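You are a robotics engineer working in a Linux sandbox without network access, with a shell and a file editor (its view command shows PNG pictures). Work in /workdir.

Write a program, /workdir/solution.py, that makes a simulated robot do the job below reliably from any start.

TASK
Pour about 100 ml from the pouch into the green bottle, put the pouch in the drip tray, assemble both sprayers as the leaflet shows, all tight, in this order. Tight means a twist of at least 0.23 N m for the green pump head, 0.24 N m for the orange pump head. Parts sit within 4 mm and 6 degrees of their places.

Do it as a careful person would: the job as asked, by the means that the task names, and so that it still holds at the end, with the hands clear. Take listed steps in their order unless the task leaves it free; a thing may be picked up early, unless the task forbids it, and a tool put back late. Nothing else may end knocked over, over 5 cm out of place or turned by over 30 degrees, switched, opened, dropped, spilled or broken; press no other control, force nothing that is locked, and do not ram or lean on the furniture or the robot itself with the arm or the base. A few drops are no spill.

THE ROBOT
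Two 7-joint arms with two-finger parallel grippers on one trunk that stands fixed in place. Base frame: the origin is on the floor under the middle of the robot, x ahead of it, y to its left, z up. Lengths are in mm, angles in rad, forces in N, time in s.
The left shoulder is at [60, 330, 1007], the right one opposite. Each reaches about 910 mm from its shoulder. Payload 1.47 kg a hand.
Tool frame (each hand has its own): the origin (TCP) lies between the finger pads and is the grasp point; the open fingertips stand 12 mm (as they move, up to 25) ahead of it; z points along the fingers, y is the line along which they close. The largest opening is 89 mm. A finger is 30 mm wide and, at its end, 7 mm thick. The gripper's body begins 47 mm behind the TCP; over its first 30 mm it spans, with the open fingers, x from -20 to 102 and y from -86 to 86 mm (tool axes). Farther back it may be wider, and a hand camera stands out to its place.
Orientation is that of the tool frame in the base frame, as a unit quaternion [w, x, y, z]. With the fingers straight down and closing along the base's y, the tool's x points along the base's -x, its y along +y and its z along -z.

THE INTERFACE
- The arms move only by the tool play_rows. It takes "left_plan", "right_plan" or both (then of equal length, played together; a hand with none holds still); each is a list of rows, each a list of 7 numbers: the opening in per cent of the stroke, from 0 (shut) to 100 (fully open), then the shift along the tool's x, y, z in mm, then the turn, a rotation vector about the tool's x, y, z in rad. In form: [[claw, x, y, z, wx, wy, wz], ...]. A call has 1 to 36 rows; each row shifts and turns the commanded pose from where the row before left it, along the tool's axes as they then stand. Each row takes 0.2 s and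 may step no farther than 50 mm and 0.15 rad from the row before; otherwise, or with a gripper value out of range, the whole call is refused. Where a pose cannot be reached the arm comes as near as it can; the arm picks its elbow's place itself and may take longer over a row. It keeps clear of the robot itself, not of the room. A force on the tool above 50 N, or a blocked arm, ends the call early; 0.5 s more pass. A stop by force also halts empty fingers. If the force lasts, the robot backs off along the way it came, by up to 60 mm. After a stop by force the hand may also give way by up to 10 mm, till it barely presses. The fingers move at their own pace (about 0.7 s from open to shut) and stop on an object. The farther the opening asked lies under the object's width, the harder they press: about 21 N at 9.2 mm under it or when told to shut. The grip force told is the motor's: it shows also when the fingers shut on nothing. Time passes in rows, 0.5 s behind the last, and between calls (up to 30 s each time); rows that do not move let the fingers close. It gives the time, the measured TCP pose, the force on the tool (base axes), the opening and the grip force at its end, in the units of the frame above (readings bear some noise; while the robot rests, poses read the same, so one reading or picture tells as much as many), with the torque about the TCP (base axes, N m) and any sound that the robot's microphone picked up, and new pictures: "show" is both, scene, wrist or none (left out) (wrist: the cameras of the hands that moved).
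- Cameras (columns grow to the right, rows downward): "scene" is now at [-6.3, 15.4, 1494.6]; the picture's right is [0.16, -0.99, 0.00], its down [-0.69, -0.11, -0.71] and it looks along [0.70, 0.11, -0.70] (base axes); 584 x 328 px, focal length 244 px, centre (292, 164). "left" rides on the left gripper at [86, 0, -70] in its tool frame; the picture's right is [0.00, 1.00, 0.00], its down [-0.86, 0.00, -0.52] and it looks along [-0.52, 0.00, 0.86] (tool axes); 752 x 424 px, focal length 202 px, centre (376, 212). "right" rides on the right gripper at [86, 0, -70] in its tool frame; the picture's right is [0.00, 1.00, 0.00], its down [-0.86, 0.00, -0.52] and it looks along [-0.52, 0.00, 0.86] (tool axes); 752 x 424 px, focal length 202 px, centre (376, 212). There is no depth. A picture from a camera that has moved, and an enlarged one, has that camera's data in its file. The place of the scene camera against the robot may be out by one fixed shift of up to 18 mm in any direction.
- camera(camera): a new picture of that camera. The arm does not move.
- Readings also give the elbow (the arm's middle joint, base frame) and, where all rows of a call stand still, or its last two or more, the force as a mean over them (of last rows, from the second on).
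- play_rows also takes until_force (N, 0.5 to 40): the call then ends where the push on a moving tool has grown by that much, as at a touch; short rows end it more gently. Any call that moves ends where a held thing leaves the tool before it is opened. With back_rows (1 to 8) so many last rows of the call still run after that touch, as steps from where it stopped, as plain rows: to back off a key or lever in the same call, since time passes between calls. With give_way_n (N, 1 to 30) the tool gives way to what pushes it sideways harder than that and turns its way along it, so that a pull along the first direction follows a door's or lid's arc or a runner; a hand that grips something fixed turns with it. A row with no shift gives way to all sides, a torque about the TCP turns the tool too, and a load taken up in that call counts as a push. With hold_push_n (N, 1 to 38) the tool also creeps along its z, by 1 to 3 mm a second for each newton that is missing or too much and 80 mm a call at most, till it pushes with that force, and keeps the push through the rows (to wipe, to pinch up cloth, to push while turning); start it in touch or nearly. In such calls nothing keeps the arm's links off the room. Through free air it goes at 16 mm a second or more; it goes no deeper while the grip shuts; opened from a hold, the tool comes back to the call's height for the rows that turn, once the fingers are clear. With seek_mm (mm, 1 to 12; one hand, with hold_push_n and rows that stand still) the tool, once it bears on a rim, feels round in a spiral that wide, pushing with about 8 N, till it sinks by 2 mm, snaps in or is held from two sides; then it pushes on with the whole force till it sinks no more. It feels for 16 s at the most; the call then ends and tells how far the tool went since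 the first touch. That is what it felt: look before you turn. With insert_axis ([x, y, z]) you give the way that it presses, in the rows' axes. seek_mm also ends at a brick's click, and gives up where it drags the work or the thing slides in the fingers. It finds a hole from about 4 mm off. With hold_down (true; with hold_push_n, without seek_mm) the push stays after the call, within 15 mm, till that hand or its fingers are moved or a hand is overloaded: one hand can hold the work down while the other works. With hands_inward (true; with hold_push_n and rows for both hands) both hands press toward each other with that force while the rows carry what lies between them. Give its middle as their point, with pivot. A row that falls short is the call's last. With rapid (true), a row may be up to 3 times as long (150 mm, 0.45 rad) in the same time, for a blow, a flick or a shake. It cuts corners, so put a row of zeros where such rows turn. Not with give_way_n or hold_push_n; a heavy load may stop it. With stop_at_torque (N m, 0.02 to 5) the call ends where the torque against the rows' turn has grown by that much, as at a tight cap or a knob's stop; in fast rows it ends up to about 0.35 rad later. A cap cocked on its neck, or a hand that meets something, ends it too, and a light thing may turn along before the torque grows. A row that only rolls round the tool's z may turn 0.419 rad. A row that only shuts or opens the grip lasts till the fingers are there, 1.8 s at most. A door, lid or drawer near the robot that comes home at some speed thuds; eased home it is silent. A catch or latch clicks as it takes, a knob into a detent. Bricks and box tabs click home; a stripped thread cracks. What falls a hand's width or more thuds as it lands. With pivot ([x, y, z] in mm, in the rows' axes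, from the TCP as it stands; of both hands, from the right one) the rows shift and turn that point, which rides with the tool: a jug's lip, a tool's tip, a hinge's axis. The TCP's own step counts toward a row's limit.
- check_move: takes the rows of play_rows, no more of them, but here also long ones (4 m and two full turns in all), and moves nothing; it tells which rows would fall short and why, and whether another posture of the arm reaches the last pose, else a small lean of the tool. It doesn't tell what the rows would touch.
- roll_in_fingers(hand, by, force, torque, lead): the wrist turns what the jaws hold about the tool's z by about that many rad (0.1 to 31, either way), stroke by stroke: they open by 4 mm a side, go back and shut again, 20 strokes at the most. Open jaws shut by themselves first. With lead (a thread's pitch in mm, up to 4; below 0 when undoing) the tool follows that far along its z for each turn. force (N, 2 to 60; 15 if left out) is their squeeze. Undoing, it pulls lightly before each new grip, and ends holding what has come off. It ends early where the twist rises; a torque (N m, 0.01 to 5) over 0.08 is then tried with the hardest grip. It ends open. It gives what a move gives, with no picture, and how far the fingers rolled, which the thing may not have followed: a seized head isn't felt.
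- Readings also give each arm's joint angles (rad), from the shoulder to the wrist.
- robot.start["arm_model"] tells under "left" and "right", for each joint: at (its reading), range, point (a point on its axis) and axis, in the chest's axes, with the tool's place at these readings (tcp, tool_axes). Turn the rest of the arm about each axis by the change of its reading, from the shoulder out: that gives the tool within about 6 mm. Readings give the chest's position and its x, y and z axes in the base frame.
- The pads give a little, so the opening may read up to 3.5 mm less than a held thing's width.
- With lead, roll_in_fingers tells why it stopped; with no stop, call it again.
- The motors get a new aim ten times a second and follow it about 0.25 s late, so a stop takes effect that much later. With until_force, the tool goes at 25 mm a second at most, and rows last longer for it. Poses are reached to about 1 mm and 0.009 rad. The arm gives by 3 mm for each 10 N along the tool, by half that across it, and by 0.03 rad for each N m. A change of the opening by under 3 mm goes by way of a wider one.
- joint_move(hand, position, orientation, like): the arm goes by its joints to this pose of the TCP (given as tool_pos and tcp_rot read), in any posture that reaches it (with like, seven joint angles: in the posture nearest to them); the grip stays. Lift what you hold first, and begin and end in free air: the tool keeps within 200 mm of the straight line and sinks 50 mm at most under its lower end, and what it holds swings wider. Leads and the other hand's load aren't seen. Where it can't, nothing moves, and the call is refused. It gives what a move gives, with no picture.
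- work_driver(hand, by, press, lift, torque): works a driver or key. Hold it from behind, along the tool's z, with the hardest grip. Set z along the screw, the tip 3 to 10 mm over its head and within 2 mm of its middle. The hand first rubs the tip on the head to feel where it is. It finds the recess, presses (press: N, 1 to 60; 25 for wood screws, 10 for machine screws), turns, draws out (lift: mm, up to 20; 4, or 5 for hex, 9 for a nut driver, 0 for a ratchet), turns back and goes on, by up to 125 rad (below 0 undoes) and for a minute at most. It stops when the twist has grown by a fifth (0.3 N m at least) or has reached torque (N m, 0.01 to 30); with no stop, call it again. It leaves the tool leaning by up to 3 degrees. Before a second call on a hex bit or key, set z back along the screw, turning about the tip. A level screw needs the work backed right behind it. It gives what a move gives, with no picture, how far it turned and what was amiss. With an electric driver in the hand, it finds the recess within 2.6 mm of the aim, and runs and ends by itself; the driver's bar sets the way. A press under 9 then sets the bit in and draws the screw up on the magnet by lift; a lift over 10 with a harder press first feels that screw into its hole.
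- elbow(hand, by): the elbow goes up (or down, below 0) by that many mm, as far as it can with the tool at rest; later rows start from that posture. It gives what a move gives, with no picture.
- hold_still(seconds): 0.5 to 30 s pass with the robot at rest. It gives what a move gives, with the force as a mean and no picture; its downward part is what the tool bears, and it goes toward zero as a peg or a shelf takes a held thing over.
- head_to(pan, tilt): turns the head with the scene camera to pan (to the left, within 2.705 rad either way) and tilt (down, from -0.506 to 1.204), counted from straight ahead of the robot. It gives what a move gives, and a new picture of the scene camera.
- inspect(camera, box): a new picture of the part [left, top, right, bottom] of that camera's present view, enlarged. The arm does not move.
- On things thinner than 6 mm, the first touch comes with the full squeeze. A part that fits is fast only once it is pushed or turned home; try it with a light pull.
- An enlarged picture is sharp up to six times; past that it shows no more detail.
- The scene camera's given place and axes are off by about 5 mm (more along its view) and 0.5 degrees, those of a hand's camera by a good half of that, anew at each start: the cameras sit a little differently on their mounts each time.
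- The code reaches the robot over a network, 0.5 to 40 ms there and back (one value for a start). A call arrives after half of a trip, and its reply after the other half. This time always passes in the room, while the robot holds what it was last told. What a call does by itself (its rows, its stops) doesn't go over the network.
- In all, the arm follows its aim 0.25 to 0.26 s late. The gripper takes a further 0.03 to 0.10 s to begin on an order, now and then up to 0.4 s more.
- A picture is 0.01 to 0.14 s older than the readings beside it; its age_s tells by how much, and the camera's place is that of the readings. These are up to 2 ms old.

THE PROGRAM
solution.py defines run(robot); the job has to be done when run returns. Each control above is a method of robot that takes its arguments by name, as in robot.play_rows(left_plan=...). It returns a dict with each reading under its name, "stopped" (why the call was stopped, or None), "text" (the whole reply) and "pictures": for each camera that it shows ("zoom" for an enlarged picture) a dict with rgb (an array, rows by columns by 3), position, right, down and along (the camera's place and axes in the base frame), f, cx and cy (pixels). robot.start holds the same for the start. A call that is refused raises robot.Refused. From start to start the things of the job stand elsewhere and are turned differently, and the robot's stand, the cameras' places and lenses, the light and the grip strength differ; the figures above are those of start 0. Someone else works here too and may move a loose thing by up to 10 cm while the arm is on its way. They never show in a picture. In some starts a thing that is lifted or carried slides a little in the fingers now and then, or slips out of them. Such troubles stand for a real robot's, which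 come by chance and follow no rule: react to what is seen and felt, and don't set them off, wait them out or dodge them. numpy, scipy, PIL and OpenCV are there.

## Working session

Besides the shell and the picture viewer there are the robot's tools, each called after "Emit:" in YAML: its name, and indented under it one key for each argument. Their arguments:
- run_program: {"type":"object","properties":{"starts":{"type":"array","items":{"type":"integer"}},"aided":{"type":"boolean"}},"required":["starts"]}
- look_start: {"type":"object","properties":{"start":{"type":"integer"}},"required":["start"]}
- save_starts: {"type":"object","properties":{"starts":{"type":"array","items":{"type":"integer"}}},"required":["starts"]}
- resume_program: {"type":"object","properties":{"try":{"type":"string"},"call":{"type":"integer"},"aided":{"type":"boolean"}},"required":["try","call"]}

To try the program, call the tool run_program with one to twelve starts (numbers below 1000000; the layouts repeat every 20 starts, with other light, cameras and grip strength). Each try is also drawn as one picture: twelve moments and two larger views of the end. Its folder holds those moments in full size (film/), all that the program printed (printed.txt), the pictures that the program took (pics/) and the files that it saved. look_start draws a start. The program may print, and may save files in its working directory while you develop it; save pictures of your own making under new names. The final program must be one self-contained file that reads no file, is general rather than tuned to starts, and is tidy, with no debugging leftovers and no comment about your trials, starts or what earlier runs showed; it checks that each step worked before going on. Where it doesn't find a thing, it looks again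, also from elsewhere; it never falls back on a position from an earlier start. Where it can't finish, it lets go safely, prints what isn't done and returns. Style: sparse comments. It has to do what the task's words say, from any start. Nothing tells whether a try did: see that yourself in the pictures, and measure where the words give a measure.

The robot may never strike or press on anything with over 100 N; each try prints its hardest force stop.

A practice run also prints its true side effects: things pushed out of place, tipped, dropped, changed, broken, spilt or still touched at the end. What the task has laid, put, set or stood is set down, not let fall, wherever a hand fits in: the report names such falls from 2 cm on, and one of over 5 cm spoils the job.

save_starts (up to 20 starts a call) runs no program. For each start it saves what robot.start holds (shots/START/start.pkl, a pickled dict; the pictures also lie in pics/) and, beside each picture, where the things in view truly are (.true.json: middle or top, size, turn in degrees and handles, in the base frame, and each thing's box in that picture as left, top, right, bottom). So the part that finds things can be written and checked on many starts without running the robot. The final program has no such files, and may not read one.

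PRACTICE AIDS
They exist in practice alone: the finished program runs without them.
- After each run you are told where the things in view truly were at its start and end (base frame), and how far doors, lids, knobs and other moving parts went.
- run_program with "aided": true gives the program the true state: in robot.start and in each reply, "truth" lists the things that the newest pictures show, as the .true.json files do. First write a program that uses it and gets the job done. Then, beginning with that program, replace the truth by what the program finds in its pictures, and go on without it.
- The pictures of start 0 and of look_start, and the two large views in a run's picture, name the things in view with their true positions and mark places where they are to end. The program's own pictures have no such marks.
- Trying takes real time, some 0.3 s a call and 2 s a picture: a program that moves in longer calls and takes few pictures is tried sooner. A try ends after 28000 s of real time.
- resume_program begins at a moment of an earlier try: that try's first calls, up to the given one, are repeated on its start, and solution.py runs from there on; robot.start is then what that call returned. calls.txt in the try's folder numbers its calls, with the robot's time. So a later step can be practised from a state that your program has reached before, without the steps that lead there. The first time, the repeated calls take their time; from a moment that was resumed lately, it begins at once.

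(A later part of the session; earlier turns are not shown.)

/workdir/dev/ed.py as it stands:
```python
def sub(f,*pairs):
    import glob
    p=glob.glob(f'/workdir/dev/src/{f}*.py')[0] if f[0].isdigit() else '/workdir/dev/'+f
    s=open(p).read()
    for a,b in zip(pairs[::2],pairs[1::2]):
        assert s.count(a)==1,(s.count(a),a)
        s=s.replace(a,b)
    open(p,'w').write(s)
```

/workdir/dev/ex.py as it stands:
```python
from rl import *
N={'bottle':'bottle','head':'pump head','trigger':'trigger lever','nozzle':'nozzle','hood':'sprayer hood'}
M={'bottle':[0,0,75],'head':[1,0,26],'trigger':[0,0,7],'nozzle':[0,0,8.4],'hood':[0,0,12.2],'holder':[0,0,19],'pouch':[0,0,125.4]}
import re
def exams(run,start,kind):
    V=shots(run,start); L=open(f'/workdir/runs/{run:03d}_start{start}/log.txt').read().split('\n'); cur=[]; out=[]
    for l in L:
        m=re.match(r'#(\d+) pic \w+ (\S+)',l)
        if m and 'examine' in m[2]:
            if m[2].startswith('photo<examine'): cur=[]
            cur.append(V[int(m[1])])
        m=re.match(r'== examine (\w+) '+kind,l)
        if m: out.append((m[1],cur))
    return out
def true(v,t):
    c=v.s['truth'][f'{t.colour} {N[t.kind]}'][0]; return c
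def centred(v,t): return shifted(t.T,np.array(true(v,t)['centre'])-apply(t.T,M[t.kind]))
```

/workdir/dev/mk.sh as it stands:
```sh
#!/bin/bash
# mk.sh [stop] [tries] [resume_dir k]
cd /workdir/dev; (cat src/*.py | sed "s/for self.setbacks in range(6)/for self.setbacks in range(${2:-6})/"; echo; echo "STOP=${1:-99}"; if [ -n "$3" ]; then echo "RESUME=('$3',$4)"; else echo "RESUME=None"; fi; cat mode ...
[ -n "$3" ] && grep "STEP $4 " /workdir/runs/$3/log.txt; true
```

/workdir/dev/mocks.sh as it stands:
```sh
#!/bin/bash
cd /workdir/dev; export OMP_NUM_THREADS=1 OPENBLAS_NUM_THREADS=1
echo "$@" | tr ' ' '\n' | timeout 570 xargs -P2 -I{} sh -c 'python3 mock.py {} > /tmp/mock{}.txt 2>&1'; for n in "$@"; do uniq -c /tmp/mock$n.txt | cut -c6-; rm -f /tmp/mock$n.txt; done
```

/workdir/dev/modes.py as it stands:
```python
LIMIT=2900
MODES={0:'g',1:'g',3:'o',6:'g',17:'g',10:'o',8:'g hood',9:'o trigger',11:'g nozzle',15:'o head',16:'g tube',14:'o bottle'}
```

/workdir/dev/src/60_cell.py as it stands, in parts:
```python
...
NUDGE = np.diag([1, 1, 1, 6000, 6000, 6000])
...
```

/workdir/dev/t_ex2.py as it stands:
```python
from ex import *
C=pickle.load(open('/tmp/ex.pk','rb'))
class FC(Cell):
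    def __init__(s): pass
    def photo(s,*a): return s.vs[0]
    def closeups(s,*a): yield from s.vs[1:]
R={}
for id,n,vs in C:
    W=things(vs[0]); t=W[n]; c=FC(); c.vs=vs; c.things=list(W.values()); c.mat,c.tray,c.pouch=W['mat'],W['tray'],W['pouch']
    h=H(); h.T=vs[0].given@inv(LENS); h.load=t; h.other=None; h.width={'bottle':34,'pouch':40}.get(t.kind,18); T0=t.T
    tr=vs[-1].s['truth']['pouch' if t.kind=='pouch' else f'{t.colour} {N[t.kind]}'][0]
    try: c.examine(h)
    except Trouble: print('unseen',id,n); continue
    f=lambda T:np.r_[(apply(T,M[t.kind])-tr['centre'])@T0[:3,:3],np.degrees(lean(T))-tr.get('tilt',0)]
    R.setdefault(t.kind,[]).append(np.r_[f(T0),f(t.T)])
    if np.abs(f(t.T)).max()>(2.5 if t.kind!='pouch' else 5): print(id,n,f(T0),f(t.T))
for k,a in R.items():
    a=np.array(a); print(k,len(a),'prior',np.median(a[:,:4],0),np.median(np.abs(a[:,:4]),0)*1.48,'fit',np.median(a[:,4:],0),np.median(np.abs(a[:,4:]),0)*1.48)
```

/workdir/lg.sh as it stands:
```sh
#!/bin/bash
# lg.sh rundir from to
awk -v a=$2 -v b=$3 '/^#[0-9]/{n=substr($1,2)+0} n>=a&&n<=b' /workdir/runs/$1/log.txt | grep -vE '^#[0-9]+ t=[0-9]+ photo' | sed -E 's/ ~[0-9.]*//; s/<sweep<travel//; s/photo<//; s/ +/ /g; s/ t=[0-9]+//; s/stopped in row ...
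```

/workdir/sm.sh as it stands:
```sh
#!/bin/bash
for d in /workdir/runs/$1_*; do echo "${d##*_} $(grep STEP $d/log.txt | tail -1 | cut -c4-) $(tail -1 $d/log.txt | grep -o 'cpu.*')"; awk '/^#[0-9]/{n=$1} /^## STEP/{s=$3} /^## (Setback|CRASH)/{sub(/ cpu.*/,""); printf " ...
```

```bash
cd /workdir/dev; python3 - <<'E'
from ed import sub
sub('60','''            bias = bias + 16 * np.maximum(np.abs(sides @ sides[best] + 0.1) - 0.6, 0)
''','''            alike = sides @ sides[best]
            bias = bias + 16 * np.maximum(np.abs(alike + 0.1) - 0.6, 0) + 8 * (alike > 0.96)
''','(NUDGE / 20, 0.55)','(pinched / 20, 0.55)')
E
python3 t_ex2.py 2>&1 | grep pouch; sed -i 's|pinched / 20|pinched / 6|' src/60_cell.py;  python3 t_ex2.py 2>&1 | grep pouch
```

```text
unseen (47, 10) pouch
(47, 16) pouch [-3.5  -0.47  0.39 -0.96] [-6.13 -0.35  0.79  3.31]
(47, 3) pouch [ 3.96  3.03 -0.69 -7.06] [ 4.84  2.89 -7.41 -4.74]
pouch 26 prior [ 0.58  0.04  0.72 -0.94] [2.08 0.69 1.13 1.44] fit [ 0.48  0.21  0.9  -0.34] [1.48 0.8  1.47 0.76]
(47, 10) pouch [-23.1    2.91  39.19 -42.85] [-7.34  1.49  5.27  4.34]
unseen (47, 10) pouch
unseen (47, 3) pouch
(47, 3) pouch [ 3.96  3.03 -0.69 -7.06] [ 5.18  2.91 -5.07 -4.34]
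unseen (50, 10) pouch
pouch 24 prior [ 0.58  0.04  0.72 -0.95] [2.48 1.05 1.13 1.74] fit [ 0.24  0.19  0.94 -0.48] [1.22 0.95 1.5  0.92]
```

```bash
cd /workdir/dev; sed -i 's|pinched / 6|NUDGE / 20|' src/60_cell.py; printf 'LIMIT=5700\nMODES={}\n' > modes.py; ./mocks.sh 2 13; ./mk.sh; rm -rf /tmp/src_052; cp -r src /tmp/src_052; df -h /workdir | tail -1; du -sh ../runs
```

```text
 1 == 2: calls 992 t 1792 pics 244 uns 0 cpu 60 orange hood>[ 590 -267] pouch>[807 203] green trigger>[696 333] orange trigger>[ 575 -428] holder>[575 -60] green head>[665 -67]
 1 == 13: calls 1105 t 2041 pics 265 uns 0 cpu 53 pouch>[620  91] pouch>[769 197] green head>[605 270] orange nozzle>[ 560 -370] holder>[635 -20] green head>[ 560 -190] orange head>[590 190] green nozzle>[560 170] orange trigger>[559 171] orange hood>[560 170]
/dev/vda        252G  4.4G   77G   6% /
2.8G	../runs
```

Emit:
run_program:
  starts: [42,44,45,46,47,50,52,53,55,57,58,59]
  aided: true

```text
start 42: the program ran to its end; ended at 313 s after 184 calls; force stops 0; side effects: spilled 93 ml or g; spray pouch is still touched; something was spilt; picture: runs/052_start42/film.png
truly, at the start (base frame, mm): pouch middle [612.0, 417.0, 868.0], turned -6.0 degrees; green bottle middle [703.0, 161.0, 824.0], turned -116.0 degrees; bottle holder middle [681.0, -47.0, 768.0], turned 82.0 degrees; dip tube middle [712.0, -341.0, 848.0], turned -91.0 degrees; orange bottle middle [796.0, -157.0, 824.0], turned 15.0 degrees; dip tube middle [711.0, -393.0, 848.0], turned -91.0 degrees; green pump head middle [588.0, 208.0, 775.0], turned 37.0 degrees; green trigger lever middle [529.0, 9.0, 756.0], turned 135.0 degrees; green sprayer hood middle [607.0, 283.0, 761.0], turned 21.0 degrees;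 orange pump head middle [530.0, -350.0, 775.0], turned -176.0 degrees; orange trigger lever middle [584.0, -57.0, 756.0], turned 92.0 degrees; orange nozzle middle [493.0, -401.0, 748.0], turned -121.0 degrees; orange sprayer hood middle [768.0, -242.0, 761.0], turned 88.0 degrees
truly, at the end (base frame, mm): pouch middle [619.0, 139.0, 928.0], turned 14.0 degrees; green bottle middle [703.0, 161.0, 824.0], turned -116.0 degrees; spray drip top [807.0, 203.0, 753.0], turned -91.0 degrees; bottle holder middle [681.0, -47.0, 768.0], turned 82.0 degrees; dip tube middle [712.0, -341.0, 848.0], turned -91.0 degrees; orange bottle middle [796.0, -157.0, 824.0], turned 15.0 degrees; dip tube middle [711.0, -393.0, 848.0], turned -91.0 degrees; green pump head middle [588.0, 208.0, 775.0], turned 37.0 degrees; green trigger lever middle [529.0, 9.0, 756.0], turned 135.0 degrees; green nozzle middle [804.0, 41.0, 757.0], turned -151.0 degrees; green sprayer hood middle [607.0, 283.0, 761.0], turned 21.0 degrees; orange pump head middle [530.0, -350.0, 775.0], turned -176.0 degrees; orange trigger lever middle [584.0, -57.0, 756.0], turned 92.0 degrees; orange nozzle middle [493.0, -401.0, 748.0], turned -121.0 degrees; orange sprayer hood middle [592.0, -270.0, 761.0], turned 74.0 degrees; sprayer board middle [694.0, -66.0, 744.0], turned -91.0 degrees
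Setback: the left arm was stopped: stopped in row 6 (left hand): the arm was blocked; the commanded 
Setback: the left arm has no room or reach.
Setback: the left arm has no room or reach.
Setback: the left arm has no room or reach.
Setback: the left arm has no room or reach.
Setback: the left arm has no room or reach.
Not done: pour into the green bottle, put the pouch in the drip tray, set out the holder, fit the gr

start 44: the program ran to its end; ended at 2223 s after 1472 calls; force stops 0; side effects: none; picture: runs/052_start44/film.png
truly, at the start (base frame, mm): pouch middle [644.0, 400.0, 874.0], turned 172.0 degrees; green bottle middle [621.0, 167.0, 824.0], turned -172.0 degrees; spray drip top [800.0, 300.0, 753.0], turned -90.0 degrees; bottle holder middle [748.0, 32.0, 768.0], turned -173.0 degrees; dip tube middle [710.0, -244.0, 848.0], turned -90.0 degrees; orange bottle middle [667.0, -401.0, 824.0], turned -58.0 degrees; dip tube middle [710.0, -296.0, 848.0], turned -90.0 degrees; green pump head middle [540.0, 231.0, 775.0], turned -103.0 degrees; green trigger lever middle [512.0, -184.0, 752.0], turned 119.0 degrees; green nozzle middle [574.0, 531.0, 748.0], turned -110.0 degrees; green sprayer hood middle [622.0, 305.0, 761.0], turned 68.0 degrees; orange pump head middle [582.0, -330.0, 775.0], turned -140.0 degrees; orange trigger lever middle [546.0, 0.0, 756.0], turned -75.0 degrees; orange nozzle middle [570.0, -106.0, 757.0], turned 83.0 degrees; orange sprayer hood middle [754.0, -362.0, 761.0], turned -47.0 degrees
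truly, at the end (base frame, mm): pouch middle [802.0, 300.0, 878.0], turned -64.0 degrees; green bottle middle [637.0, 58.0, 832.0], turned -154.0 degrees; spray drip top [800.0, 300.0, 753.0], turned -90.0 degrees; bottle holder middle [637.0, -18.0, 768.0], turned -90.0 degrees; dip tube middle [636.0, -92.0, 844.0], turned -83.0 degrees; orange bottle middle [637.0, -92.0, 832.0], turned -23.0 degrees; dip tube middle [637.0, 58.0, 844.0], turned 7.0 degrees; green pump head middle [637.0, 58.0, 918.0], turned -168.0 degrees; green trigger lever middle [508.0, -187.0, 751.0], turned 129.0 degrees; green nozzle middle [574.0, 531.0, 748.0], turned -110.0 degrees; green sprayer hood middle [622.0, 305.0, 761.0], turned 68.0 degrees; orange pump head middle [636.0, -92.0, 918.0], turned -167.0 degrees; orange trigger lever middle [546.0, 0.0, 756.0], turned -75.0 degrees; orange nozzle middle [619.0, -269.0, 757.0], turned -121.0 degrees; orange sprayer hood middle [574.0, -249.0, 761.0], turned -90.0 degrees
Poured 95 ml by the level and 106 ml by the weight.
Setback: the green tube meets nothing at its seat.
Setback: the green tube meets nothing at its seat.
Setback: the green tube meets nothing at its seat.
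Setback: the green tube meets nothing at its seat.
Setback: the green tube meets nothing at its seat.
Setback: the fingers missed the green trigger.
Setback: the fingers missed the green trigger.
Setback: the fingers missed the green trigger.
Setback: the fingers missed the green trigger.
Setback: the fingers missed the green trigger.
Setback: the fingers missed the green trigger.
Not done: fit the green trigger, fit the green nozzle, fit the green hood, fit the orange trigger, f

start 45: the program crashed; ended at 3000 s after 1924 calls; force stops 0; side effects: spray orange bottle is still touched; picture: runs/052_start45/film.png
truly, at the start (base frame, mm): pouch middle [661.0, 313.0, 874.0], turned 74.0 degrees; green bottle middle [659.0, -16.0, 824.0], turned -79.0 degrees; spray drip top [800.0, 200.0, 753.0], turned -90.0 degrees; bottle holder middle [783.0, -70.0, 768.0], turned 78.0 degrees; dip tube middle [710.0, -344.0, 848.0], turned -90.0 degrees; orange bottle middle [535.0, 5.0, 824.0], turned 148.0 degrees; dip tube middle [710.0, -396.0, 848.0], turned -90.0 degrees; green pump head middle [577.0, 85.0, 775.0], turned 137.0 degrees; green trigger lever middle [646.0, -102.0, 756.0], turned -117.0 degrees; green nozzle middle [548.0, -63.0, 757.0], turned 144.0 degrees; green sprayer hood middle [581.0, 177.0, 761.0], turned 37.0 degrees; orange pump head middle [572.0, -509.0, 775.0], turned 113.0 degrees; orange trigger lever middle [530.0, -142.0, 756.0], turned -24.0 degrees; orange nozzle middle [532.0, -293.0, 757.0], turned 174.0 degrees; orange sprayer hood middle [622.0, -250.0, 761.0], turned 24.0 degrees
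truly, at the end (base frame, mm): pouch middle [799.0, 199.0, 878.0], turned -71.0 degrees; green bottle middle [636.0, -74.0, 832.0], turned -53.0 degrees; spray drip top [800.0, 200.0, 753.0], turned -90.0 degrees; bottle holder middle [636.0, 1.0, 768.0], turned 90.0 degrees; dip tube middle [710.0, -344.0, 848.0], turned -90.0 degrees; orange bottle middle [185.0, -13.0, 118.0], turned 38.0 degrees; dip tube middle [710.0, -396.0, 848.0], turned -90.0 degrees; green pump head middle [604.0, 291.0, 775.0], turned 150.0 degrees; green trigger lever middle [559.0, -229.0, 756.0], turned -150.0 degrees; green nozzle middle [708.0, -229.0, 757.0], turned 177.0 degrees; green sprayer hood middle [581.0, 177.0, 761.0], turned 37.0 degrees; orange pump head middle [572.0, -509.0, 775.0], turned 113.0 degrees; orange trigger lever middle [530.0, -142.0, 756.0], turned -24.0 degrees; orange nozzle middle [532.0, -293.0, 757.0], turned 174.0 degrees; orange sprayer hood middle [622.0, -250.0, 761.0], turned 24.0 degrees; tube stand middle [710.0, -370.0, 830.0], turned -90.0 degrees
Poured 97 ml by the level and 99 ml by the weight.
Setback: the green head slipped out of the fingers.
Setback: could not find the orange head.
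Setback: could not find the orange head.
Setback: could not find the orange head.
Setback: could not find the orange head.
Setback: the orange bottle has been moved.
Setback: no hand can bring the orange bottle to its place.
Traceback (most recent call last):
  File "solution.py", line 2303, in run
    _run(p)
    ~~~~^^^
  File "solution.py", line 2168, in run
    while steps and job.attempt(*steps[0][1:]):
                    ~~~~~~~~~~~^^^^^^^^^^^^^^^
  File "solution.py", line 2288, in w
    ok=_attempt(s,step,*a)
  File "solution.py", line 2145, in attempt
    self.survey()
    ~~~~~~~~~~~^^
  File "solution.py", line 2247, in w
    r=f(self,*a,**k); after(self,*a); return r
  File "solution.py", line 1253, in survey
    views += self.tour(scatter=attempt > 0 or self.mat.T is not None)
             ~~~~~~~~~^^^^^^^^^^^^^^^^^^^^^^^^^^^^^^^^^^^^^^^^^^^^^^^
  File "solution.py", line 1216, in tour
    hand.begin(eyes[:, None], Space(hand), hand.balls(), 2.0 * np.arange(len(eyes)))
    ~~~~~~~~~~^^^^^^^^^^^^^^^^^^^^^^^^^^^^^^^^^^^^^^^^^^^^^^^^^^^^^^^^^^^^^^^^^^^^^^
  File "solution.py", line 998, in begin
    self.travel(firsts[best])
    ~~~~~~~~~~~^^^^^^^^^^^^^^
  File "solution.py", line 1085, in travel
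    self.sweep(start, end)
    ~~~~~~~~~~^^^^^^^^^^^^
  File "solution.py", line 957, in sweep
    if self.jump(end):
       ~~~~~~~~~^^^^^
  File "solution.py", line 933, in jump
    reply = self.cell.call(
  File "solution.py", line 1160, in call
    reply = getattr(self.robot, control)(**arguments)
  File "solution.py", line 2196, in f
    s.n+=1; assert s.n<4000; t0=time.time(); assert t0-_t0<LIMIT,'wall limit'
                                                    ^^^^^^^^^^^^
AssertionError: wall limit

start 46: the program ran to its end; ended at 2339 s after 1551 calls; force stops 0; side effects: spilled 30 ml or g; something was spilt; picture: runs/052_start46/film.png
truly, at the start (base frame, mm): pouch middle [697.0, 390.0, 874.0], turned -91.0 degrees; green bottle middle [533.0, 216.0, 824.0], turned -116.0 degrees; spray drip top [789.0, 215.0, 753.0], turned 89.0 degrees; bottle holder middle [689.0, -23.0, 768.0], turned -90.0 degrees; dip tube middle [709.0, -297.0, 848.0], turned -90.0 degrees; orange bottle middle [731.0, -436.0, 824.0], turned -24.0 degrees; dip tube middle [709.0, -349.0, 848.0], turned -90.0 degrees; green pump head middle [504.0, -13.0, 771.0], turned 16.0 degrees; green trigger lever middle [791.0, -39.0, 756.0], turned -75.0 degrees; green nozzle middle [550.0, 447.0, 748.0], turned 26.0 degrees; green sprayer hood middle [596.0, 45.0, 761.0], turned 81.0 degrees; orange pump head middle [680.0, -207.0, 775.0], turned -116.0 degrees; orange trigger lever middle [807.0, -265.0, 756.0], turned 120.0 degrees; orange nozzle middle [669.0, -426.0, 757.0], turned -76.0 degrees; orange sprayer hood middle [543.0, -469.0, 760.0], turned 140.0 degrees
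truly, at the end (base frame, mm): pouch middle [788.0, 216.0, 878.0], turned -70.0 degrees; green bottle middle [607.0, 72.0, 832.0], turned 3.0 degrees; spray drip top [789.0, 215.0, 753.0], turned 89.0 degrees; bottle holder middle [607.0, -2.0, 768.0], turned -90.0 degrees; dip tube middle [608.0, -77.0, 844.0], turned -173.0 degrees; orange bottle middle [609.0, -76.0, 832.0], turned -108.0 degrees; dip tube middle [606.0, 72.0, 844.0], turned 46.0 degrees; green pump head middle [607.0, 71.0, 918.0], turned -90.0 degrees; green trigger lever middle [607.0, 41.0, 914.0], turned 1.0 degrees; green nozzle middle [607.0, 29.0, 936.0], turned -1.0 degrees; green sprayer hood middle [607.0, 79.0, 937.0], turned -90.0 degrees; orange pump head middle [609.0, -77.0, 918.0], turned -90.0 degrees; orange trigger lever middle [609.0, -107.0, 914.0], turned 179.0 degrees; orange nozzle middle [609.0, -120.0, 935.0], turned 170.0 degrees; orange sprayer hood middle [609.0, -69.0, 937.0], turned -90.0 degrees
Poured 100 ml by the level and 127 ml by the weight.

start 47: the program ran to its end; ended at 2970 s after 1960 calls; force stops 0; side effects: none; picture: runs/052_start47/film.png
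truly, at the start (base frame, mm): pouch middle [628.0, 612.0, 869.0], turned -14.0 degrees; green bottle middle [689.0, 222.0, 824.0], turned -96.0 degrees; spray drip top [800.0, 400.0, 753.0], turned -90.0 degrees; bottle holder middle [735.0, 113.0, 768.0], turned -9.0 degrees; dip tube middle [710.0, -144.0, 848.0], turned -90.0 degrees; orange bottle middle [750.0, -278.0, 824.0], turned 41.0 degrees; dip tube middle [710.0, -196.0, 848.0], turned -90.0 degrees; green pump head middle [527.0, 301.0, 775.0], turned -5.0 degrees; green trigger lever middle [500.0, -47.0, 747.0], turned -88.0 degrees; green nozzle middle [718.0, 297.0, 757.0], turned -179.0 degrees; green sprayer hood middle [614.0, 452.0, 761.0], turned -82.0 degrees; orange pump head middle [636.0, -143.0, 775.0], turned 163.0 degrees; orange trigger lever middle [497.0, 146.0, 747.0], turned 91.0 degrees; orange nozzle middle [546.0, -99.0, 757.0], turned 135.0 degrees; orange sprayer hood middle [805.0, -81.0, 761.0], turned 132.0 degrees
truly, at the end (base frame, mm): pouch middle [798.0, 399.0, 878.0], turned -63.0 degrees; green bottle middle [606.0, 132.0, 832.0], turned -23.0 degrees; spray drip top [800.0, 400.0, 753.0], turned -90.0 degrees; bottle holder middle [607.0, 57.0, 768.0], turned -90.0 degrees; dip tube middle [607.0, -18.0, 844.0], turned -118.0 degrees; orange bottle middle [608.0, -18.0, 832.0], turned -17.0 degrees; dip tube middle [606.0, 132.0, 844.0], turned 40.0 degrees; green pump head middle [606.0, 132.0, 918.0], turned -90.0 degrees; green trigger lever middle [606.0, 102.0, 914.0], turned 1.0 degrees; green nozzle middle [605.0, 89.0, 936.0], turned -1.0 degrees; green sprayer hood middle [606.0, 140.0, 937.0], turned -90.0 degrees; orange pump head middle [608.0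, -19.0, 918.0], turned -90.0 degrees; orange trigger lever middle [608.0, -49.0, 914.0], turned 1.0 degrees; orange nozzle middle [608.0, -61.0, 935.0], turned 177.0 degrees; orange sprayer hood middle [608.0, -10.0, 937.0], turned -90.0 degrees
Poured 98 ml by the level and 108 ml by the weight.
Setback: the green bottle slipped out of the fingers.
Setback: the orange nozzle has been moved.
Setback: the fingers met something on their way to the green nozzle.
Setback: no hand can get hold of the green nozzle.
Setback: no hand can get hold of the green nozzle.
Setback: no hand can get hold of the green nozzle.

start 50: the program ran to its end; ended at 2691 s after 1764 calls; force stops 0; side effects: none; picture: runs/052_start50/film.png
truly, at the start (base frame, mm): pouch middle [568.0, 97.0, 874.0], turned -174.0 degrees; green bottle middle [788.0, 14.0, 824.0], turned -4.0 degrees; spray drip top [800.0, 250.0, 753.0], turned -90.0 degrees; bottle holder middle [690.0, -20.0, 768.0], turned -90.0 degrees; dip tube middle [710.0, -294.0, 848.0], turned -90.0 degrees; orange bottle middle [653.0, -550.0, 766.0], turned -180.0 degrees; dip tube middle [710.0, -346.0, 848.0], turned -90.0 degrees; green pump head middle [605.0, -36.0, 775.0], turned -61.0 degrees; green trigger lever middle [520.0, -181.0, 756.0], turned -106.0 degrees; green sprayer hood middle [651.0, 412.0, 761.0], turned -129.0 degrees; orange pump head middle [619.0, -375.0, 775.0], turned 161.0 degrees; orange trigger lever middle [524.0, 24.0, 756.0], turned 28.0 degrees; orange nozzle middle [620.0, -272.0, 757.0], turned 48.0 degrees; orange sprayer hood middle [774.0, -363.0, 761.0], turned 86.0 degrees
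truly, at the end (base frame, mm): pouch middle [799.0, 251.0, 878.0], turned -71.0 degrees; green bottle middle [622.0, 78.0, 832.0], turned -142.0 degrees; spray drip top [800.0, 250.0, 753.0], turned -90.0 degrees; bottle holder middle [622.0, 2.0, 768.0], turned -90.0 degrees; dip tube middle [622.0, 78.0, 844.0], turned -153.0 degrees; orange bottle middle [622.0, -72.0, 832.0], turned 95.0 degrees; dip tube middle [622.0, -71.0, 844.0], turned 158.0 degrees; green pump head middle [622.0, 78.0, 918.0], turned -91.0 degrees; green trigger lever middle [621.0, 48.0, 914.0], turned 179.0 degrees; green nozzle middle [621.0, 36.0, 936.0], turned 0.0 degrees; green sprayer hood middle [622.0, 86.0, 937.0], turned -90.0 degrees; orange pump head middle [622.0, -73.0, 918.0], turned -90.0 degrees; orange trigger lever middle [622.0, -103.0, 914.0], turned 2.0 degrees; orange nozzle middle [622.0, -115.0, 936.0], turned 1.0 degrees; orange sprayer hood middle [622.0, -65.0, 937.0], turned -90.0 degrees
Setback: the fingers met something on their way to the orange hood.
Setback: the orange hood has been moved.
Poured 98 ml by the level and 101 ml by the weight.
Setback: the left arm finds no way.

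start 52: the program ran to its end; ended at 504 s after 369 calls; force stops 0; side effects: spray pouch is still touched; picture: runs/052_start52/film.png
truly, at the start (base frame, mm): pouch middle [670.0, 308.0, 874.0], turned 92.0 degrees; green bottle middle [797.0, 99.0, 824.0], turned -148.0 degrees; spray drip top [770.0, 309.0, 753.0], turned 97.0 degrees; bottle holder middle [654.0, 2.0, 768.0], turned 100.0 degrees; dip tube middle [719.0, -275.0, 848.0], turned -88.0 degrees; orange bottle middle [519.0, 54.0, 824.0], turned -158.0 degrees; dip tube middle [721.0, -327.0, 848.0], turned -88.0 degrees; green pump head middle [588.0, 338.0, 775.0], turned -38.0 degrees; green trigger lever middle [583.0, 219.0, 756.0], turned -152.0 degrees; green nozzle middle [746.0, 167.0, 757.0], turned -6.0 degrees; green sprayer hood middle [546.0, 478.0, 752.0], turned 150.0 degrees; orange pump head middle [669.0, -415.0, 775.0], turned -153.0 degrees; orange trigger lever middle [617.0, -273.0, 756.0], turned -102.0 degrees; orange nozzle middle [751.0, -393.0, 757.0], turned -156.0 degrees; orange sprayer hood middle [803.0, -249.0, 761.0], turned -106.0 degrees
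truly, at the end (base frame, mm): pouch middle [786.0, 286.0, 886.0], turned -66.0 degrees; green bottle middle [558.0, -68.0, 824.0], turned 177.0 degrees; spray drip top [770.0, 308.0, 753.0], turned 97.0 degrees; bottle holder middle [654.0, 2.0, 768.0], turned 100.0 degrees; dip tube middle [719.0, -275.0, 848.0], turned -88.0 degrees; orange bottle middle [519.0, 54.0, 824.0], turned -158.0 degrees; dip tube middle [721.0, -327.0, 848.0], turned -88.0 degrees; green pump head middle [588.0, 338.0, 775.0], turned -38.0 degrees; green trigger lever middle [583.0, 219.0, 756.0], turned -152.0 degrees; green nozzle middle [746.0, 167.0, 757.0], turned -6.0 degrees; green sprayer hood middle [546.0, 478.0, 752.0], turned 150.0 degrees; orange pump head middle [669.0, -415.0, 775.0], turned -153.0 degrees; orange trigger lever middle [617.0, -273.0, 756.0], turned -102.0 degrees; orange nozzle middle [751.0, -393.0, 757.0], turned -156.0 degrees; orange sprayer hood middle [576.0, -189.0, 761.0], turned -33.0 degrees; drip tray middle [770.0, 308.0, 755.0], turned 97.0 degrees
Poured 98 ml by the level and 103 ml by the weight.
Setback: the left arm has no room or reach.
Setback: the left arm has no room or reach.
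Setback: the left arm has no room or reach.
Setback: the left arm has no room or reach.
Setback: the left arm has no room or reach.
Setback: the left arm has no room or reach.
Not done: put the pouch in the drip tray, set out the holder, fit the green sprayer's bottle, fit th

start 53: the program crashed; ended at 3075 s after 2093 calls; force stops 0; side effects: none; picture: runs/052_start53/film.png
truly, at the start (base frame, mm): pouch middle [568.0, 281.0, 874.0], turned 160.0 degrees; green bottle middle [551.0, -113.0, 824.0], turned -17.0 degrees; spray drip top [769.0, 197.0, 753.0], turned 43.0 degrees; bottle holder middle [767.0, -84.0, 768.0], turned 71.0 degrees; dip tube middle [710.0, -344.0, 848.0], turned -90.0 degrees; orange bottle middle [549.0, -493.0, 824.0], turned 67.0 degrees; dip tube middle [710.0, -396.0, 848.0], turned -90.0 degrees; green pump head middle [648.0, 5.0, 775.0], turned 12.0 degrees; green trigger lever middle [527.0, 100.0, 756.0], turned 53.0 degrees; green nozzle middle [664.0, -54.0, 757.0], turned -12.0 degrees; green sprayer hood middle [514.0, 7.0, 760.0], turned -23.0 degrees; orange pump head middle [602.0, -296.0, 775.0], turned 162.0 degrees; orange trigger lever middle [775.0, -263.0, 756.0], turned 178.0 degrees; orange nozzle middle [569.0, -50.0, 757.0], turned -112.0 degrees; orange sprayer hood middle [760.0, -484.0, 761.0], turned -30.0 degrees
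truly, at the end (base frame, mm): pouch middle [769.0, 194.0, 878.0], turned 39.0 degrees; green bottle middle [590.0, -112.0, 832.0], turned -115.0 degrees; spray drip top [769.0, 197.0, 753.0], turned 43.0 degrees; bottle holder middle [608.0, -38.0, 768.0], turned 75.0 degrees; dip tube middle [590.0, -112.0, 844.0], turned 139.0 degrees; orange bottle middle [628.0, 35.0, 832.0], turned 116.0 degrees; dip tube middle [629.0, 35.0, 844.0], turned -57.0 degrees; green pump head middle [590.0, -111.0, 918.0], turned 42.0 degrees; green trigger lever middle [613.0, -91.0, 914.0], turned 137.0 degrees; green nozzle middle [622.0, -83.0, 936.0], turned -50.0 degrees; green sprayer hood middle [584.0, -117.0, 937.0], turned 42.0 degrees; orange pump head middle [629.0, 35.0, 918.0], turned -22.0 degrees; orange trigger lever middle [657.0, 24.0, 914.0], turned 69.0 degrees; orange nozzle middle [668.0, 19.0, 935.0], turned 54.0 degrees; orange sprayer hood middle [621.0, 38.0, 937.0], turned -22.0 degrees; tube stand middle [710.0, -370.0, 830.0], turned -90.0 degrees
Poured 98 ml by the level and 95 ml by the weight.
Setback: the green nozzle slipped out of the fingers.
Setback: the green head is not where it was.
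Setback: the green head is not where it was.
Setback: the green head is not where it was.
Setback: the green head is not where it was.
Traceback (most recent call last):
  File "solution.py", line 2303, in run
    _run(p)
    ~~~~^^^
  File "solution.py", line 2168, in run
    while steps and job.attempt(*steps[0][1:]):
                    ~~~~~~~~~~~^^^^^^^^^^^^^^^
  File "solution.py", line 2288, in w
    ok=_attempt(s,step,*a)
  File "solution.py", line 2145, in attempt
    self.survey()
    ~~~~~~~~~~~^^
  File "solution.py", line 2247, in w
    r=f(self,*a,**k); after(self,*a); return r
  File "solution.py", line 1253, in survey
    views += self.tour(scatter=attempt > 0 or self.mat.T is not None)
             ~~~~~~~~~^^^^^^^^^^^^^^^^^^^^^^^^^^^^^^^^^^^^^^^^^^^^^^^
  File "solution.py", line 1217, in tour
    views.append(self.photo(hand, box=(0.222, 0, 0.778, 0.556)))
                 ~~~~~~~~~~^^^^^^^^^^^^^^^^^^^^^^^^^^^^^^^^^^^^
  File "solution.py", line 2267, in w
    v=_photo(s,hand,*a,**k); v.n=s.robot.n
  File "solution.py", line 1194, in photo
    self.wait()
    ~~~~~~~~~^^
  File "solution.py", line 1171, in wait
    self.call("hold_still", seconds=seconds)
    ~~~~~~~~~^^^^^^^^^^^^^^^^^^^^^^^^^^^^^^^
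  File "solution.py", line 1160, in call
    reply = getattr(self.robot, control)(**arguments)
  File "solution.py", line 2196, in f
    s.n+=1; assert s.n<4000; t0=time.time(); assert t0-_t0<LIMIT,'wall limit'
                                                    ^^^^^^^^^^^^
AssertionError: wall limit

start 55: the program ran to its end; ended at 2614 s after 1799 calls; force stops 0; side effects: none; picture: runs/052_start55/film.png
truly, at the start (base frame, mm): pouch middle [730.0, 452.0, 874.0], turned 88.0 degrees; green bottle middle [697.0, 182.0, 824.0], turned 94.0 degrees; spray drip top [850.0, 300.0, 753.0], turned -90.0 degrees; bottle holder middle [718.0, 75.0, 768.0], turned -9.0 degrees; dip tube middle [760.0, -244.0, 848.0], turned -90.0 degrees; orange bottle middle [672.0, -330.0, 824.0], turned -52.0 degrees; dip tube middle [760.0, -296.0, 848.0], turned -90.0 degrees; green pump head middle [674.0, -41.0, 775.0], turned -58.0 degrees; green trigger lever middle [558.0, 113.0, 747.0], turned 77.0 degrees; green nozzle middle [654.0, 331.0, 757.0], turned 167.0 degrees; green sprayer hood middle [661.0, 495.0, 756.0], turned 120.0 degrees; orange pump head middle [588.0, -386.0, 775.0], turned 93.0 degrees; orange trigger lever middle [591.0, -242.0, 756.0], turned -118.0 degrees; orange sprayer hood middle [663.0, -415.0, 760.0], turned 130.0 degrees
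truly, at the end (base frame, mm): pouch middle [848.0, 297.0, 878.0], turned -62.0 degrees; green bottle middle [623.0, 73.0, 832.0], turned 98.0 degrees; spray drip top [850.0, 300.0, 753.0], turned -90.0 degrees; bottle holder middle [623.0, -2.0, 768.0], turned -90.0 degrees; dip tube middle [623.0, -75.0, 844.0], turned -168.0 degrees; orange bottle middle [623.0, -76.0, 832.0], turned -113.0 degrees; dip tube middle [623.0, 72.0, 844.0], turned -52.0 degrees; green pump head middle [622.0, 73.0, 918.0], turned 150.0 degrees; green trigger lever middle [596.0, 88.0, 914.0], turned -119.0 degrees; green nozzle middle [586.0, 94.0, 935.0], turned -117.0 degrees; green sprayer hood middle [629.0, 69.0, 937.0], turned 150.0 degrees; orange pump head middle [622.0, -76.0, 918.0], turned -180.0 degrees; orange trigger lever middle [592.0, -76.0, 914.0], turned 88.0 degrees; orange nozzle middle [828.0, -245.0, 757.0], turned -122.0 degrees; orange sprayer hood middle [663.0, -416.0, 760.0], turned 130.0 degrees
Poured 98 ml by the level and 97 ml by the weight.
Setback: the green head slipped out of the fingers.
Setback: no hand can bring the orange nozzle to its place.
Setback: no hand can bring the orange nozzle to its place.
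Setback: no hand can bring the orange nozzle to its place.
Setback: no hand can bring the orange nozzle to its place.
Setback: no hand can bring the orange nozzle to its place.
Setback: no hand can bring the orange nozzle to its place.
Not done: fit the orange nozzle, fit the orange hood, line up the sprayers.

start 57: the program ran to its end; ended at 2158 s after 1433 calls; force stops 0; side effects: none; picture: runs/052_start57/film.png
truly, at the start (base frame, mm): pouch middle [685.0, 240.0, 874.0], turned 90.0 degrees; green bottle middle [576.0, 22.0, 824.0], turned -20.0 degrees; spray drip top [800.0, 200.0, 753.0], turned -90.0 degrees; bottle holder middle [746.0, -123.0, 768.0], turned 31.0 degrees; dip tube middle [710.0, -344.0, 848.0], turned -90.0 degrees; orange bottle middle [739.0, -282.0, 824.0], turned 88.0 degrees; dip tube middle [710.0, -396.0, 848.0], turned -90.0 degrees; green pump head middle [550.0, 91.0, 775.0], turned 89.0 degrees; green trigger lever middle [591.0, 313.0, 756.0], turned 4.0 degrees; green nozzle middle [490.0, -34.0, 749.0], turned -111.0 degrees; green sprayer hood middle [537.0, 364.0, 761.0], turned 37.0 degrees; orange pump head middle [634.0, -321.0, 775.0], turned -161.0 degrees; orange trigger lever middle [536.0, -90.0, 756.0], turned 167.0 degrees; orange nozzle middle [542.0, -377.0, 757.0], turned 9.0 degrees; orange sprayer hood middle [535.0, -234.0, 761.0], turned -126.0 degrees
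truly, at the end (base frame, mm): pouch middle [799.0, 196.0, 878.0], turned -73.0 degrees; green bottle middle [625.0, -32.0, 832.0], turned -114.0 degrees; spray drip top [800.0, 200.0, 753.0], turned -90.0 degrees; bottle holder middle [606.0, 42.0, 768.0], turned 105.0 degrees; dip tube middle [625.0, -31.0, 844.0], turned -149.0 degrees; orange bottle middle [585.0, 115.0, 832.0], turned 40.0 degrees; dip tube middle [586.0, 115.0, 844.0], turned -138.0 degrees; green pump head middle [624.0, -31.0, 918.0], turned 105.0 degrees; green trigger lever middle [617.0, -2.0, 914.0], turned 15.0 degrees; green nozzle middle [613.0, 10.0, 936.0], turned -161.0 degrees; green sprayer hood middle [626.0, -39.0, 937.0], turned 105.0 degrees; orange pump head middle [585.0, 116.0, 918.0], turned 105.0 degrees; orange trigger lever middle [577.0, 145.0, 914.0], turned 11.0 degrees; orange nozzle middle [574.0, 157.0, 936.0], turned 116.0 degrees; orange sprayer hood middle [587.0, 108.0, 937.0], turned 105.0 degrees
Poured 100 ml by the level and 96 ml by the weight.

start 58: the program ran to its end; ended at 2068 s after 1405 calls; force stops 0; side effects: spilled 13 ml or g; something was spilt; picture: runs/052_start58/film.png
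truly, at the start (base frame, mm): pouch middle [689.0, 353.0, 874.0], turned -100.0 degrees; green bottle middle [679.0, 223.0, 824.0], turned 87.0 degrees; spray drip top [802.0, 198.0, 753.0], turned 92.0 degrees; bottle holder middle [690.0, 30.0, 768.0], turned -90.0 degrees; dip tube middle [710.0, -244.0, 848.0], turned -90.0 degrees; orange bottle middle [784.0, 8.0, 824.0], turned 160.0 degrees; dip tube middle [710.0, -296.0, 848.0], turned -90.0 degrees; green pump head middle [586.0, 130.0, 775.0], turned -52.0 degrees; green trigger lever middle [504.0, 148.0, 750.0], turned 117.0 degrees; green nozzle middle [488.0, 45.0, 748.0], turned -63.0 degrees; green sprayer hood middle [595.0, 244.0, 761.0], turned -59.0 degrees; orange pump head middle [619.0, -166.0, 775.0], turned 154.0 degrees; orange trigger lever middle [731.0, -141.0, 756.0], turned -74.0 degrees; orange nozzle middle [485.0, -93.0, 748.0], turned 105.0 degrees; orange sprayer hood middle [740.0, -388.0, 761.0], turned 133.0 degrees
truly, at the end (base frame, mm): pouch middle [803.0, 199.0, 878.0], turned -65.0 degrees; green bottle middle [607.0, 97.0, 832.0], turned -170.0 degrees; spray drip top [802.0, 198.0, 753.0], turned 92.0 degrees; bottle holder middle [607.0, 22.0, 768.0], turned -90.0 degrees; dip tube middle [608.0, 97.0, 844.0], turned 63.0 degrees; orange bottle middle [608.0, -52.0, 832.0], turned 99.0 degrees; dip tube middle [608.0, -52.0, 844.0], turned -109.0 degrees; green pump head middle [607.0, 96.0, 918.0], turned -90.0 degrees; green trigger lever middle [607.0, 66.0, 914.0], turned 179.0 degrees; green nozzle middle [607.0, 55.0, 936.0], turned -180.0 degrees; green sprayer hood middle [607.0, 105.0, 937.0], turned -90.0 degrees; orange pump head middle [608.0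, -53.0, 918.0], turned -90.0 degrees; orange trigger lever middle [607.0, -83.0, 914.0], turned 13.0 degrees; orange nozzle middle [607.0, -94.0, 936.0], turned -1.0 degrees; orange sprayer hood middle [608.0, -44.0, 937.0], turned -90.0 degrees
Poured 100 ml by the level and 108 ml by the weight.

start 59: the program ran to its end; ended at 3054 s after 2093 calls; force stops 0; side effects: none; picture: runs/052_start59/film.png
truly, at the start (base frame, mm): pouch middle [682.0, 233.0, 874.0], turned -62.0 degrees; green bottle middle [799.0, 1.0, 824.0], turned -5.0 degrees; bottle holder middle [690.0, 30.0, 768.0], turned -90.0 degrees; dip tube middle [710.0, -244.0, 848.0], turned -90.0 degrees; orange bottle middle [546.0, 3.0, 824.0], turned -154.0 degrees; dip tube middle [710.0, -296.0, 848.0], turned -90.0 degrees; green pump head middle [637.0, 491.0, 770.0], turned -46.0 degrees; green trigger lever middle [567.0, 133.0, 756.0], turned -75.0 degrees; green nozzle middle [497.0, 153.0, 748.0], turned -116.0 degrees; green sprayer hood middle [539.0, 391.0, 761.0], turned 128.0 degrees; orange pump head middle [557.0, -183.0, 775.0], turned 82.0 degrees; orange trigger lever middle [499.0, -193.0, 747.0], turned 80.0 degrees; orange sprayer hood middle [523.0, -386.0, 761.0], turned 156.0 degrees
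truly, at the end (base frame, mm): pouch middle [802.0, 301.0, 878.0], turned -63.0 degrees; green bottle middle [600.0, 34.0, 832.0], turned 123.0 degrees; spray drip top [800.0, 300.0, 753.0], turned -90.0 degrees; bottle holder middle [620.0, -39.0, 768.0], turned -75.0 degrees; dip tube middle [599.0, 34.0, 844.0], turned 109.0 degrees; orange bottle middle [640.0, -110.0, 832.0], turned 87.0 degrees; dip tube middle [640.0, -110.0, 844.0], turned 162.0 degrees; green pump head middle [599.0, 34.0, 918.0], turned 165.0 degrees; green trigger lever middle [570.0, 42.0, 914.0], turned -85.0 degrees; green nozzle middle [558.0, 45.0, 935.0], turned 76.0 degrees; green sprayer hood middle [607.0, 32.0, 937.0], turned 165.0 degrees; orange pump head middle [640.0, -111.0, 918.0], turned -104.0 degrees; orange trigger lever middle [632.0, -140.0, 914.0], turned 146.0 degrees; orange nozzle middle [796.0, -272.0, 757.0], turned -175.0 degrees; orange sprayer hood middle [523.0, -386.0, 761.0], turned 156.0 degrees
Poured 100 ml by the level and 97 ml by the weight.
Setback: the right arm finds no way.
Setback: the green hood has not snapped in.
Setback: the fingers met something on their way to the orange trigger.
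Setback: the fingers met something on their way to the orange trigger.
Setback: the fingers met something on their way to the orange trigger.
Setback: the fingers met something on their way to the orange trigger.
Setback: no hand can bring the orange nozzle to its place.
Setback: no hand can bring the orange nozzle to its place.
Setback: no hand can bring the orange nozzle to its place.
Setback: no hand can bring the orange nozzle to its place.
Setback: no hand can bring the orange nozzle to its place.
Setback: no hand can bring the orange nozzle to its place.
Not done: fit the orange nozzle, fit the orange hood, line up the sprayers.
```

```bash
cd /workdir; ./sm.sh 052 | cut -c1-170 | uniq -f2
```

```text
start42 STEP 0 pour at call 1 cpu 38 wall 1310
  s0 #166 the left arm was stopped: stopped in row 6 (left hand): the arm was blocked; the commanded  pour go]
  s0 #183 the left arm has no room or reach.  pour offer begin begin]
start44 STEP 9 snap_on trigger green at call 870 cpu 110 wall 4350
  s5 #558 the green tube meets nothing at its seat.  fit_tube drop_in insert]
  s9 #930 the fingers missed the green trigger.  snap_on take pick seize clasp]
start45 STEP 4 fit_bottle orange at call 1646 
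  s2 #396 the green head slipped out of the fingers.  site_holder put_aside bring set_down feel play call]
  s2 #639 could not find the orange head.  survey]
  s4 #1682 the orange bottle has been moved.  fit_bottle drop_in take pick seize confirm]
  s4 #1769 no hand can bring the orange bottle to its place.  fit_bottle drop_in take]
  s4 #1924 ceback (most recent call last):start46 STEP 15 line_up at call 1495 cpu 184 wall 5232
start47 STEP 15 line_up at call 1911 cpu 153 wall 5533
  s3 #394 the green bottle slipped out of the fingers.  fit_bottle drop_in take pick withdraw go play call]
  s3 #480 the orange nozzle has been moved.  fit_bottle site_holder gather put_aside bring take pick seize confirm]
  s10 #1095 the fingers met something on their way to the green nozzle.  snap_on take pick seize clasp]
  s10 #1203 no hand can get hold of the green nozzle.  snap_on take stepping_stone]
start50 STEP 15 line_up at call 1695 cpu 144 wall 4866
  s0 #95 the fingers met something on their way to the orange hood.  pour gather put_aside bring take pick seize clasp]
  s0 #168 the orange hood has been moved.  pour gather put_aside bring take pick seize confirm]
  s6 #820 the left arm finds no way.  fit_tube drop_in take study park travel]
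start52 STEP 1 stow at call 354 cpu 46 wall 2127
  s1 #368 the left arm has no room or reach.  stow bring set_down offer begin begin]
start53 STEP 15 line_up at call 1751 
  s10 #1128 the green nozzle slipped out of the fingers.  snap_on offer begin begin travel sweep sweep jump call]
  s15 #1775 the green head is not where it was.  line_up swivel restudy]
  s15 #2093 ceback (most recent call last):start55 STEP 13 snap_on nozzle orange at call 1276 cpu 154 wall 5030
  s2 #382 the green head slipped out of the fingers.  site_holder put_aside bring set_down feel play call]
  s13 #1296 no hand can bring the orange nozzle to its place.  snap_on take]
start57 STEP 15 line_up at call 1381 cpu 105 wall 4455
start58 STEP 15 line_up at call 1341 cpu 84 wall 4734
start59 STEP 13 snap_on nozzle orange at call 1617 cpu 149 wall 5539
  s2 #402 the right arm finds no way.  site_holder put_aside bring take pick seize park travel]
  s11 #1130 the green hood has not snapped in.  snap_on press_home]
  s12 #1202 the fingers met something on their way to the orange trigger.  snap_on take pick seize clasp]
  s13 #1637 no hand can bring the orange nozzle to its place.  snap_on take]
```

```bash
cd /workdir; ./lg.sh 052_start42 112 184 200 | grep -v '  rec\| pic \|jump' | cut -c1-175 | head -70
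```

```text
 rec pouch [616. 392. 746.] lean 11 q 0.77 lead 0.61
== study pouch err [ 1.3 -0.7 1.2 1.5 0.3] tilt 11
#114 jaws<seize L [501.6 456.5 1018.2] F[0.0 0.08 -0.05] Tz-0.02 w86.2 
 fit pouch 1 q 0.82 moved [0. 0. 0.1] [-0. -0. 0.]
 fit pouch 4 q 0.91 moved [0. 0. 0.1] [-0.1 0. 0. ]
== confirm pouch err [ 1.4 -0.7 1.3 1.5 0.3] tilt 11
#121 settle<clasp L [513.6 429.0 887.4] F[0.2 0.2 0.9] Tz0.0 w86.2 
#122 feel<clasp L [576.6 415.4 848.1] F[-0.2 -0.4 -0.3] Tz-0.03 w86.2 
#123 jaws<clasp L [575.3 416.9 848.7] F[-1.12 1.57 0.09] Tz0.15 w36.8 
#124 withdraw<pick L [575.1 414.5 892.7] F[-0.5 0.8 -2.3] Tz0.0 w36.8 
!! slid pouch by [ 6. -15. -12.] tilt 12>15 yaw -71.0
 fit pouch 3 q 0.8 moved [ -0.5 -15.9 -15.2] [23.3 -0.3 2.2]
== examine pouch err [-0.5 -1. 2. 2.6 -0.5] tilt 24 green bottle err [-0.8 0.2 -0. 0. 0. ] tilt 0 in hand [-7.1 -2.1 7.7] [-2. 23.3 -1. ]
!! slid pouch by [ 1. -3. -2.] tilt 15>14 yaw -85.0
!! slid pouch by [ 2. -9. -9.] tilt 14>17 yaw -78.0
!! slid pouch by [ 0. -2. -3.] tilt 17>20 yaw -78.0
 fit pouch 3 q 1.05 moved [ 2.6 -13.1 -12.9] [20.2 5.1 -0.6]
== examine pouch err [-0.7 -1. 1.5 2.4 -0.2] tilt 21 green bottle err [-0.8 0.2 -0. 0. 0. ] tilt 0 in hand [-10.7 -2.2 15.7] [-1.4 44.1 -0.9]
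!! slid pouch by [ 1. -4. -3.] tilt 20>17 yaw -79.0
!! slid pouch by [ 2. -10. -12.] tilt 17>22 yaw -78.0
 fit pouch 3 q 0.97 moved [ 3.9 -15. -15. ] [22.1 5. -1.6]
== examine pouch err [-0.5 -0.5 0.7 1.5 -0.1] tilt 23 green bottle err [-0.8 0.2 -0. 0. 0. ] tilt 0 in hand [-10.3 -0.6 26.4] [ 0.3 66.8 0.1]
 fit green bottle 2 q 0.71 moved [ 0.1 -0.6 0. ] [-0. -0. 0.]
#165 weigh<pour L [665.9 307.1 907.5] F[-0.01 -0.03 -2.7] Tz0.03 w36.5 R [433.9 -533.3 1158.6] F[0.03 -0.01 0.0] Tz0.02 w54.9 
#166 pour<attempt L [665.5 313.5 907.1] F[-0.7 0.1 -1.9] Tz0.02 w36.5 the left wrist leant on something, up to 35 N | stops so far: 1 | stopped in row 6 (left hand): the arm w
!! slid pouch by [ 3. -12. -12.] tilt 22>21 yaw -76.0
## Setback: the left arm was stopped: stopped in row 6 (left hand): the arm was blocked; the commanded pose is now the measured one. cpu 34 wall 644
## ['attempt:2146', 'pour:1854', 'go:905']
#167 withdraw<free_hands L [665.8 308.2 907.5] F[-0.9 0.6 -2.3] Tz-0.02 w36.5 the left wrist leant on something, up to 7 N | stops so far: 1
!! moved green bottle by [ 1. -8. 2.] tilt 0>6 yaw -116.0
!! moved green bottle by [-1. 8. -2.] tilt 6>0 yaw -116.0
 fit pouch 3 q 0.79 moved [ 14. 3.8 -12.1] [-3.8 17.4 0.3]
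== examine pouch err [ 1.8 -0.5 1.3 1.4 -1.1] tilt 19 green bottle err [-0.7 -0.4 -0. 0. 0. ] tilt 0 in hand [-5.3 -0.6 35.2] [-0.1 84.5 1. ]
## Setback: the left arm has no room or reach. cpu 37 wall 1307
## ['attempt:2146', 'pour:1850', 'offer:1593', 'begin:1511', 'begin:1000']
#184 withdraw<free_hands L [553.5 120.9 898.5] F[0.08 0.02 -1.45] Tz-0.01 w35.9 stops so far: 1
## Setback: the left arm has no room or reach. cpu 37 wall 1309
## ['attempt:2146', 'pour:1850', 'offer:1593', 'begin:1511', 'begin:1000']
## Setback: the left arm has no room or reach. cpu 37 wall 1310
## ['attempt:2146', 'pour:1850', 'offer:1593', 'begin:1511', 'begin:1000']
## Setback: the left arm has no room or reach. cpu 38 wall 1310
## ['attempt:2146', 'pour:1850', 'offer:1593', 'begin:1511', 'begin:1000']
## Setback: the left arm has no room or reach. cpu 38 wall 1310
## ['attempt:2146', 'pour:1850', 'offer:1593', 'begin:1511', 'begin:1000']
## Not done: pour into the green bottle, put the pouch in the drip tray, set out the holder, fit the green sprayer's bottle, fit the orange sprayer's bottle, fit the green spr
```

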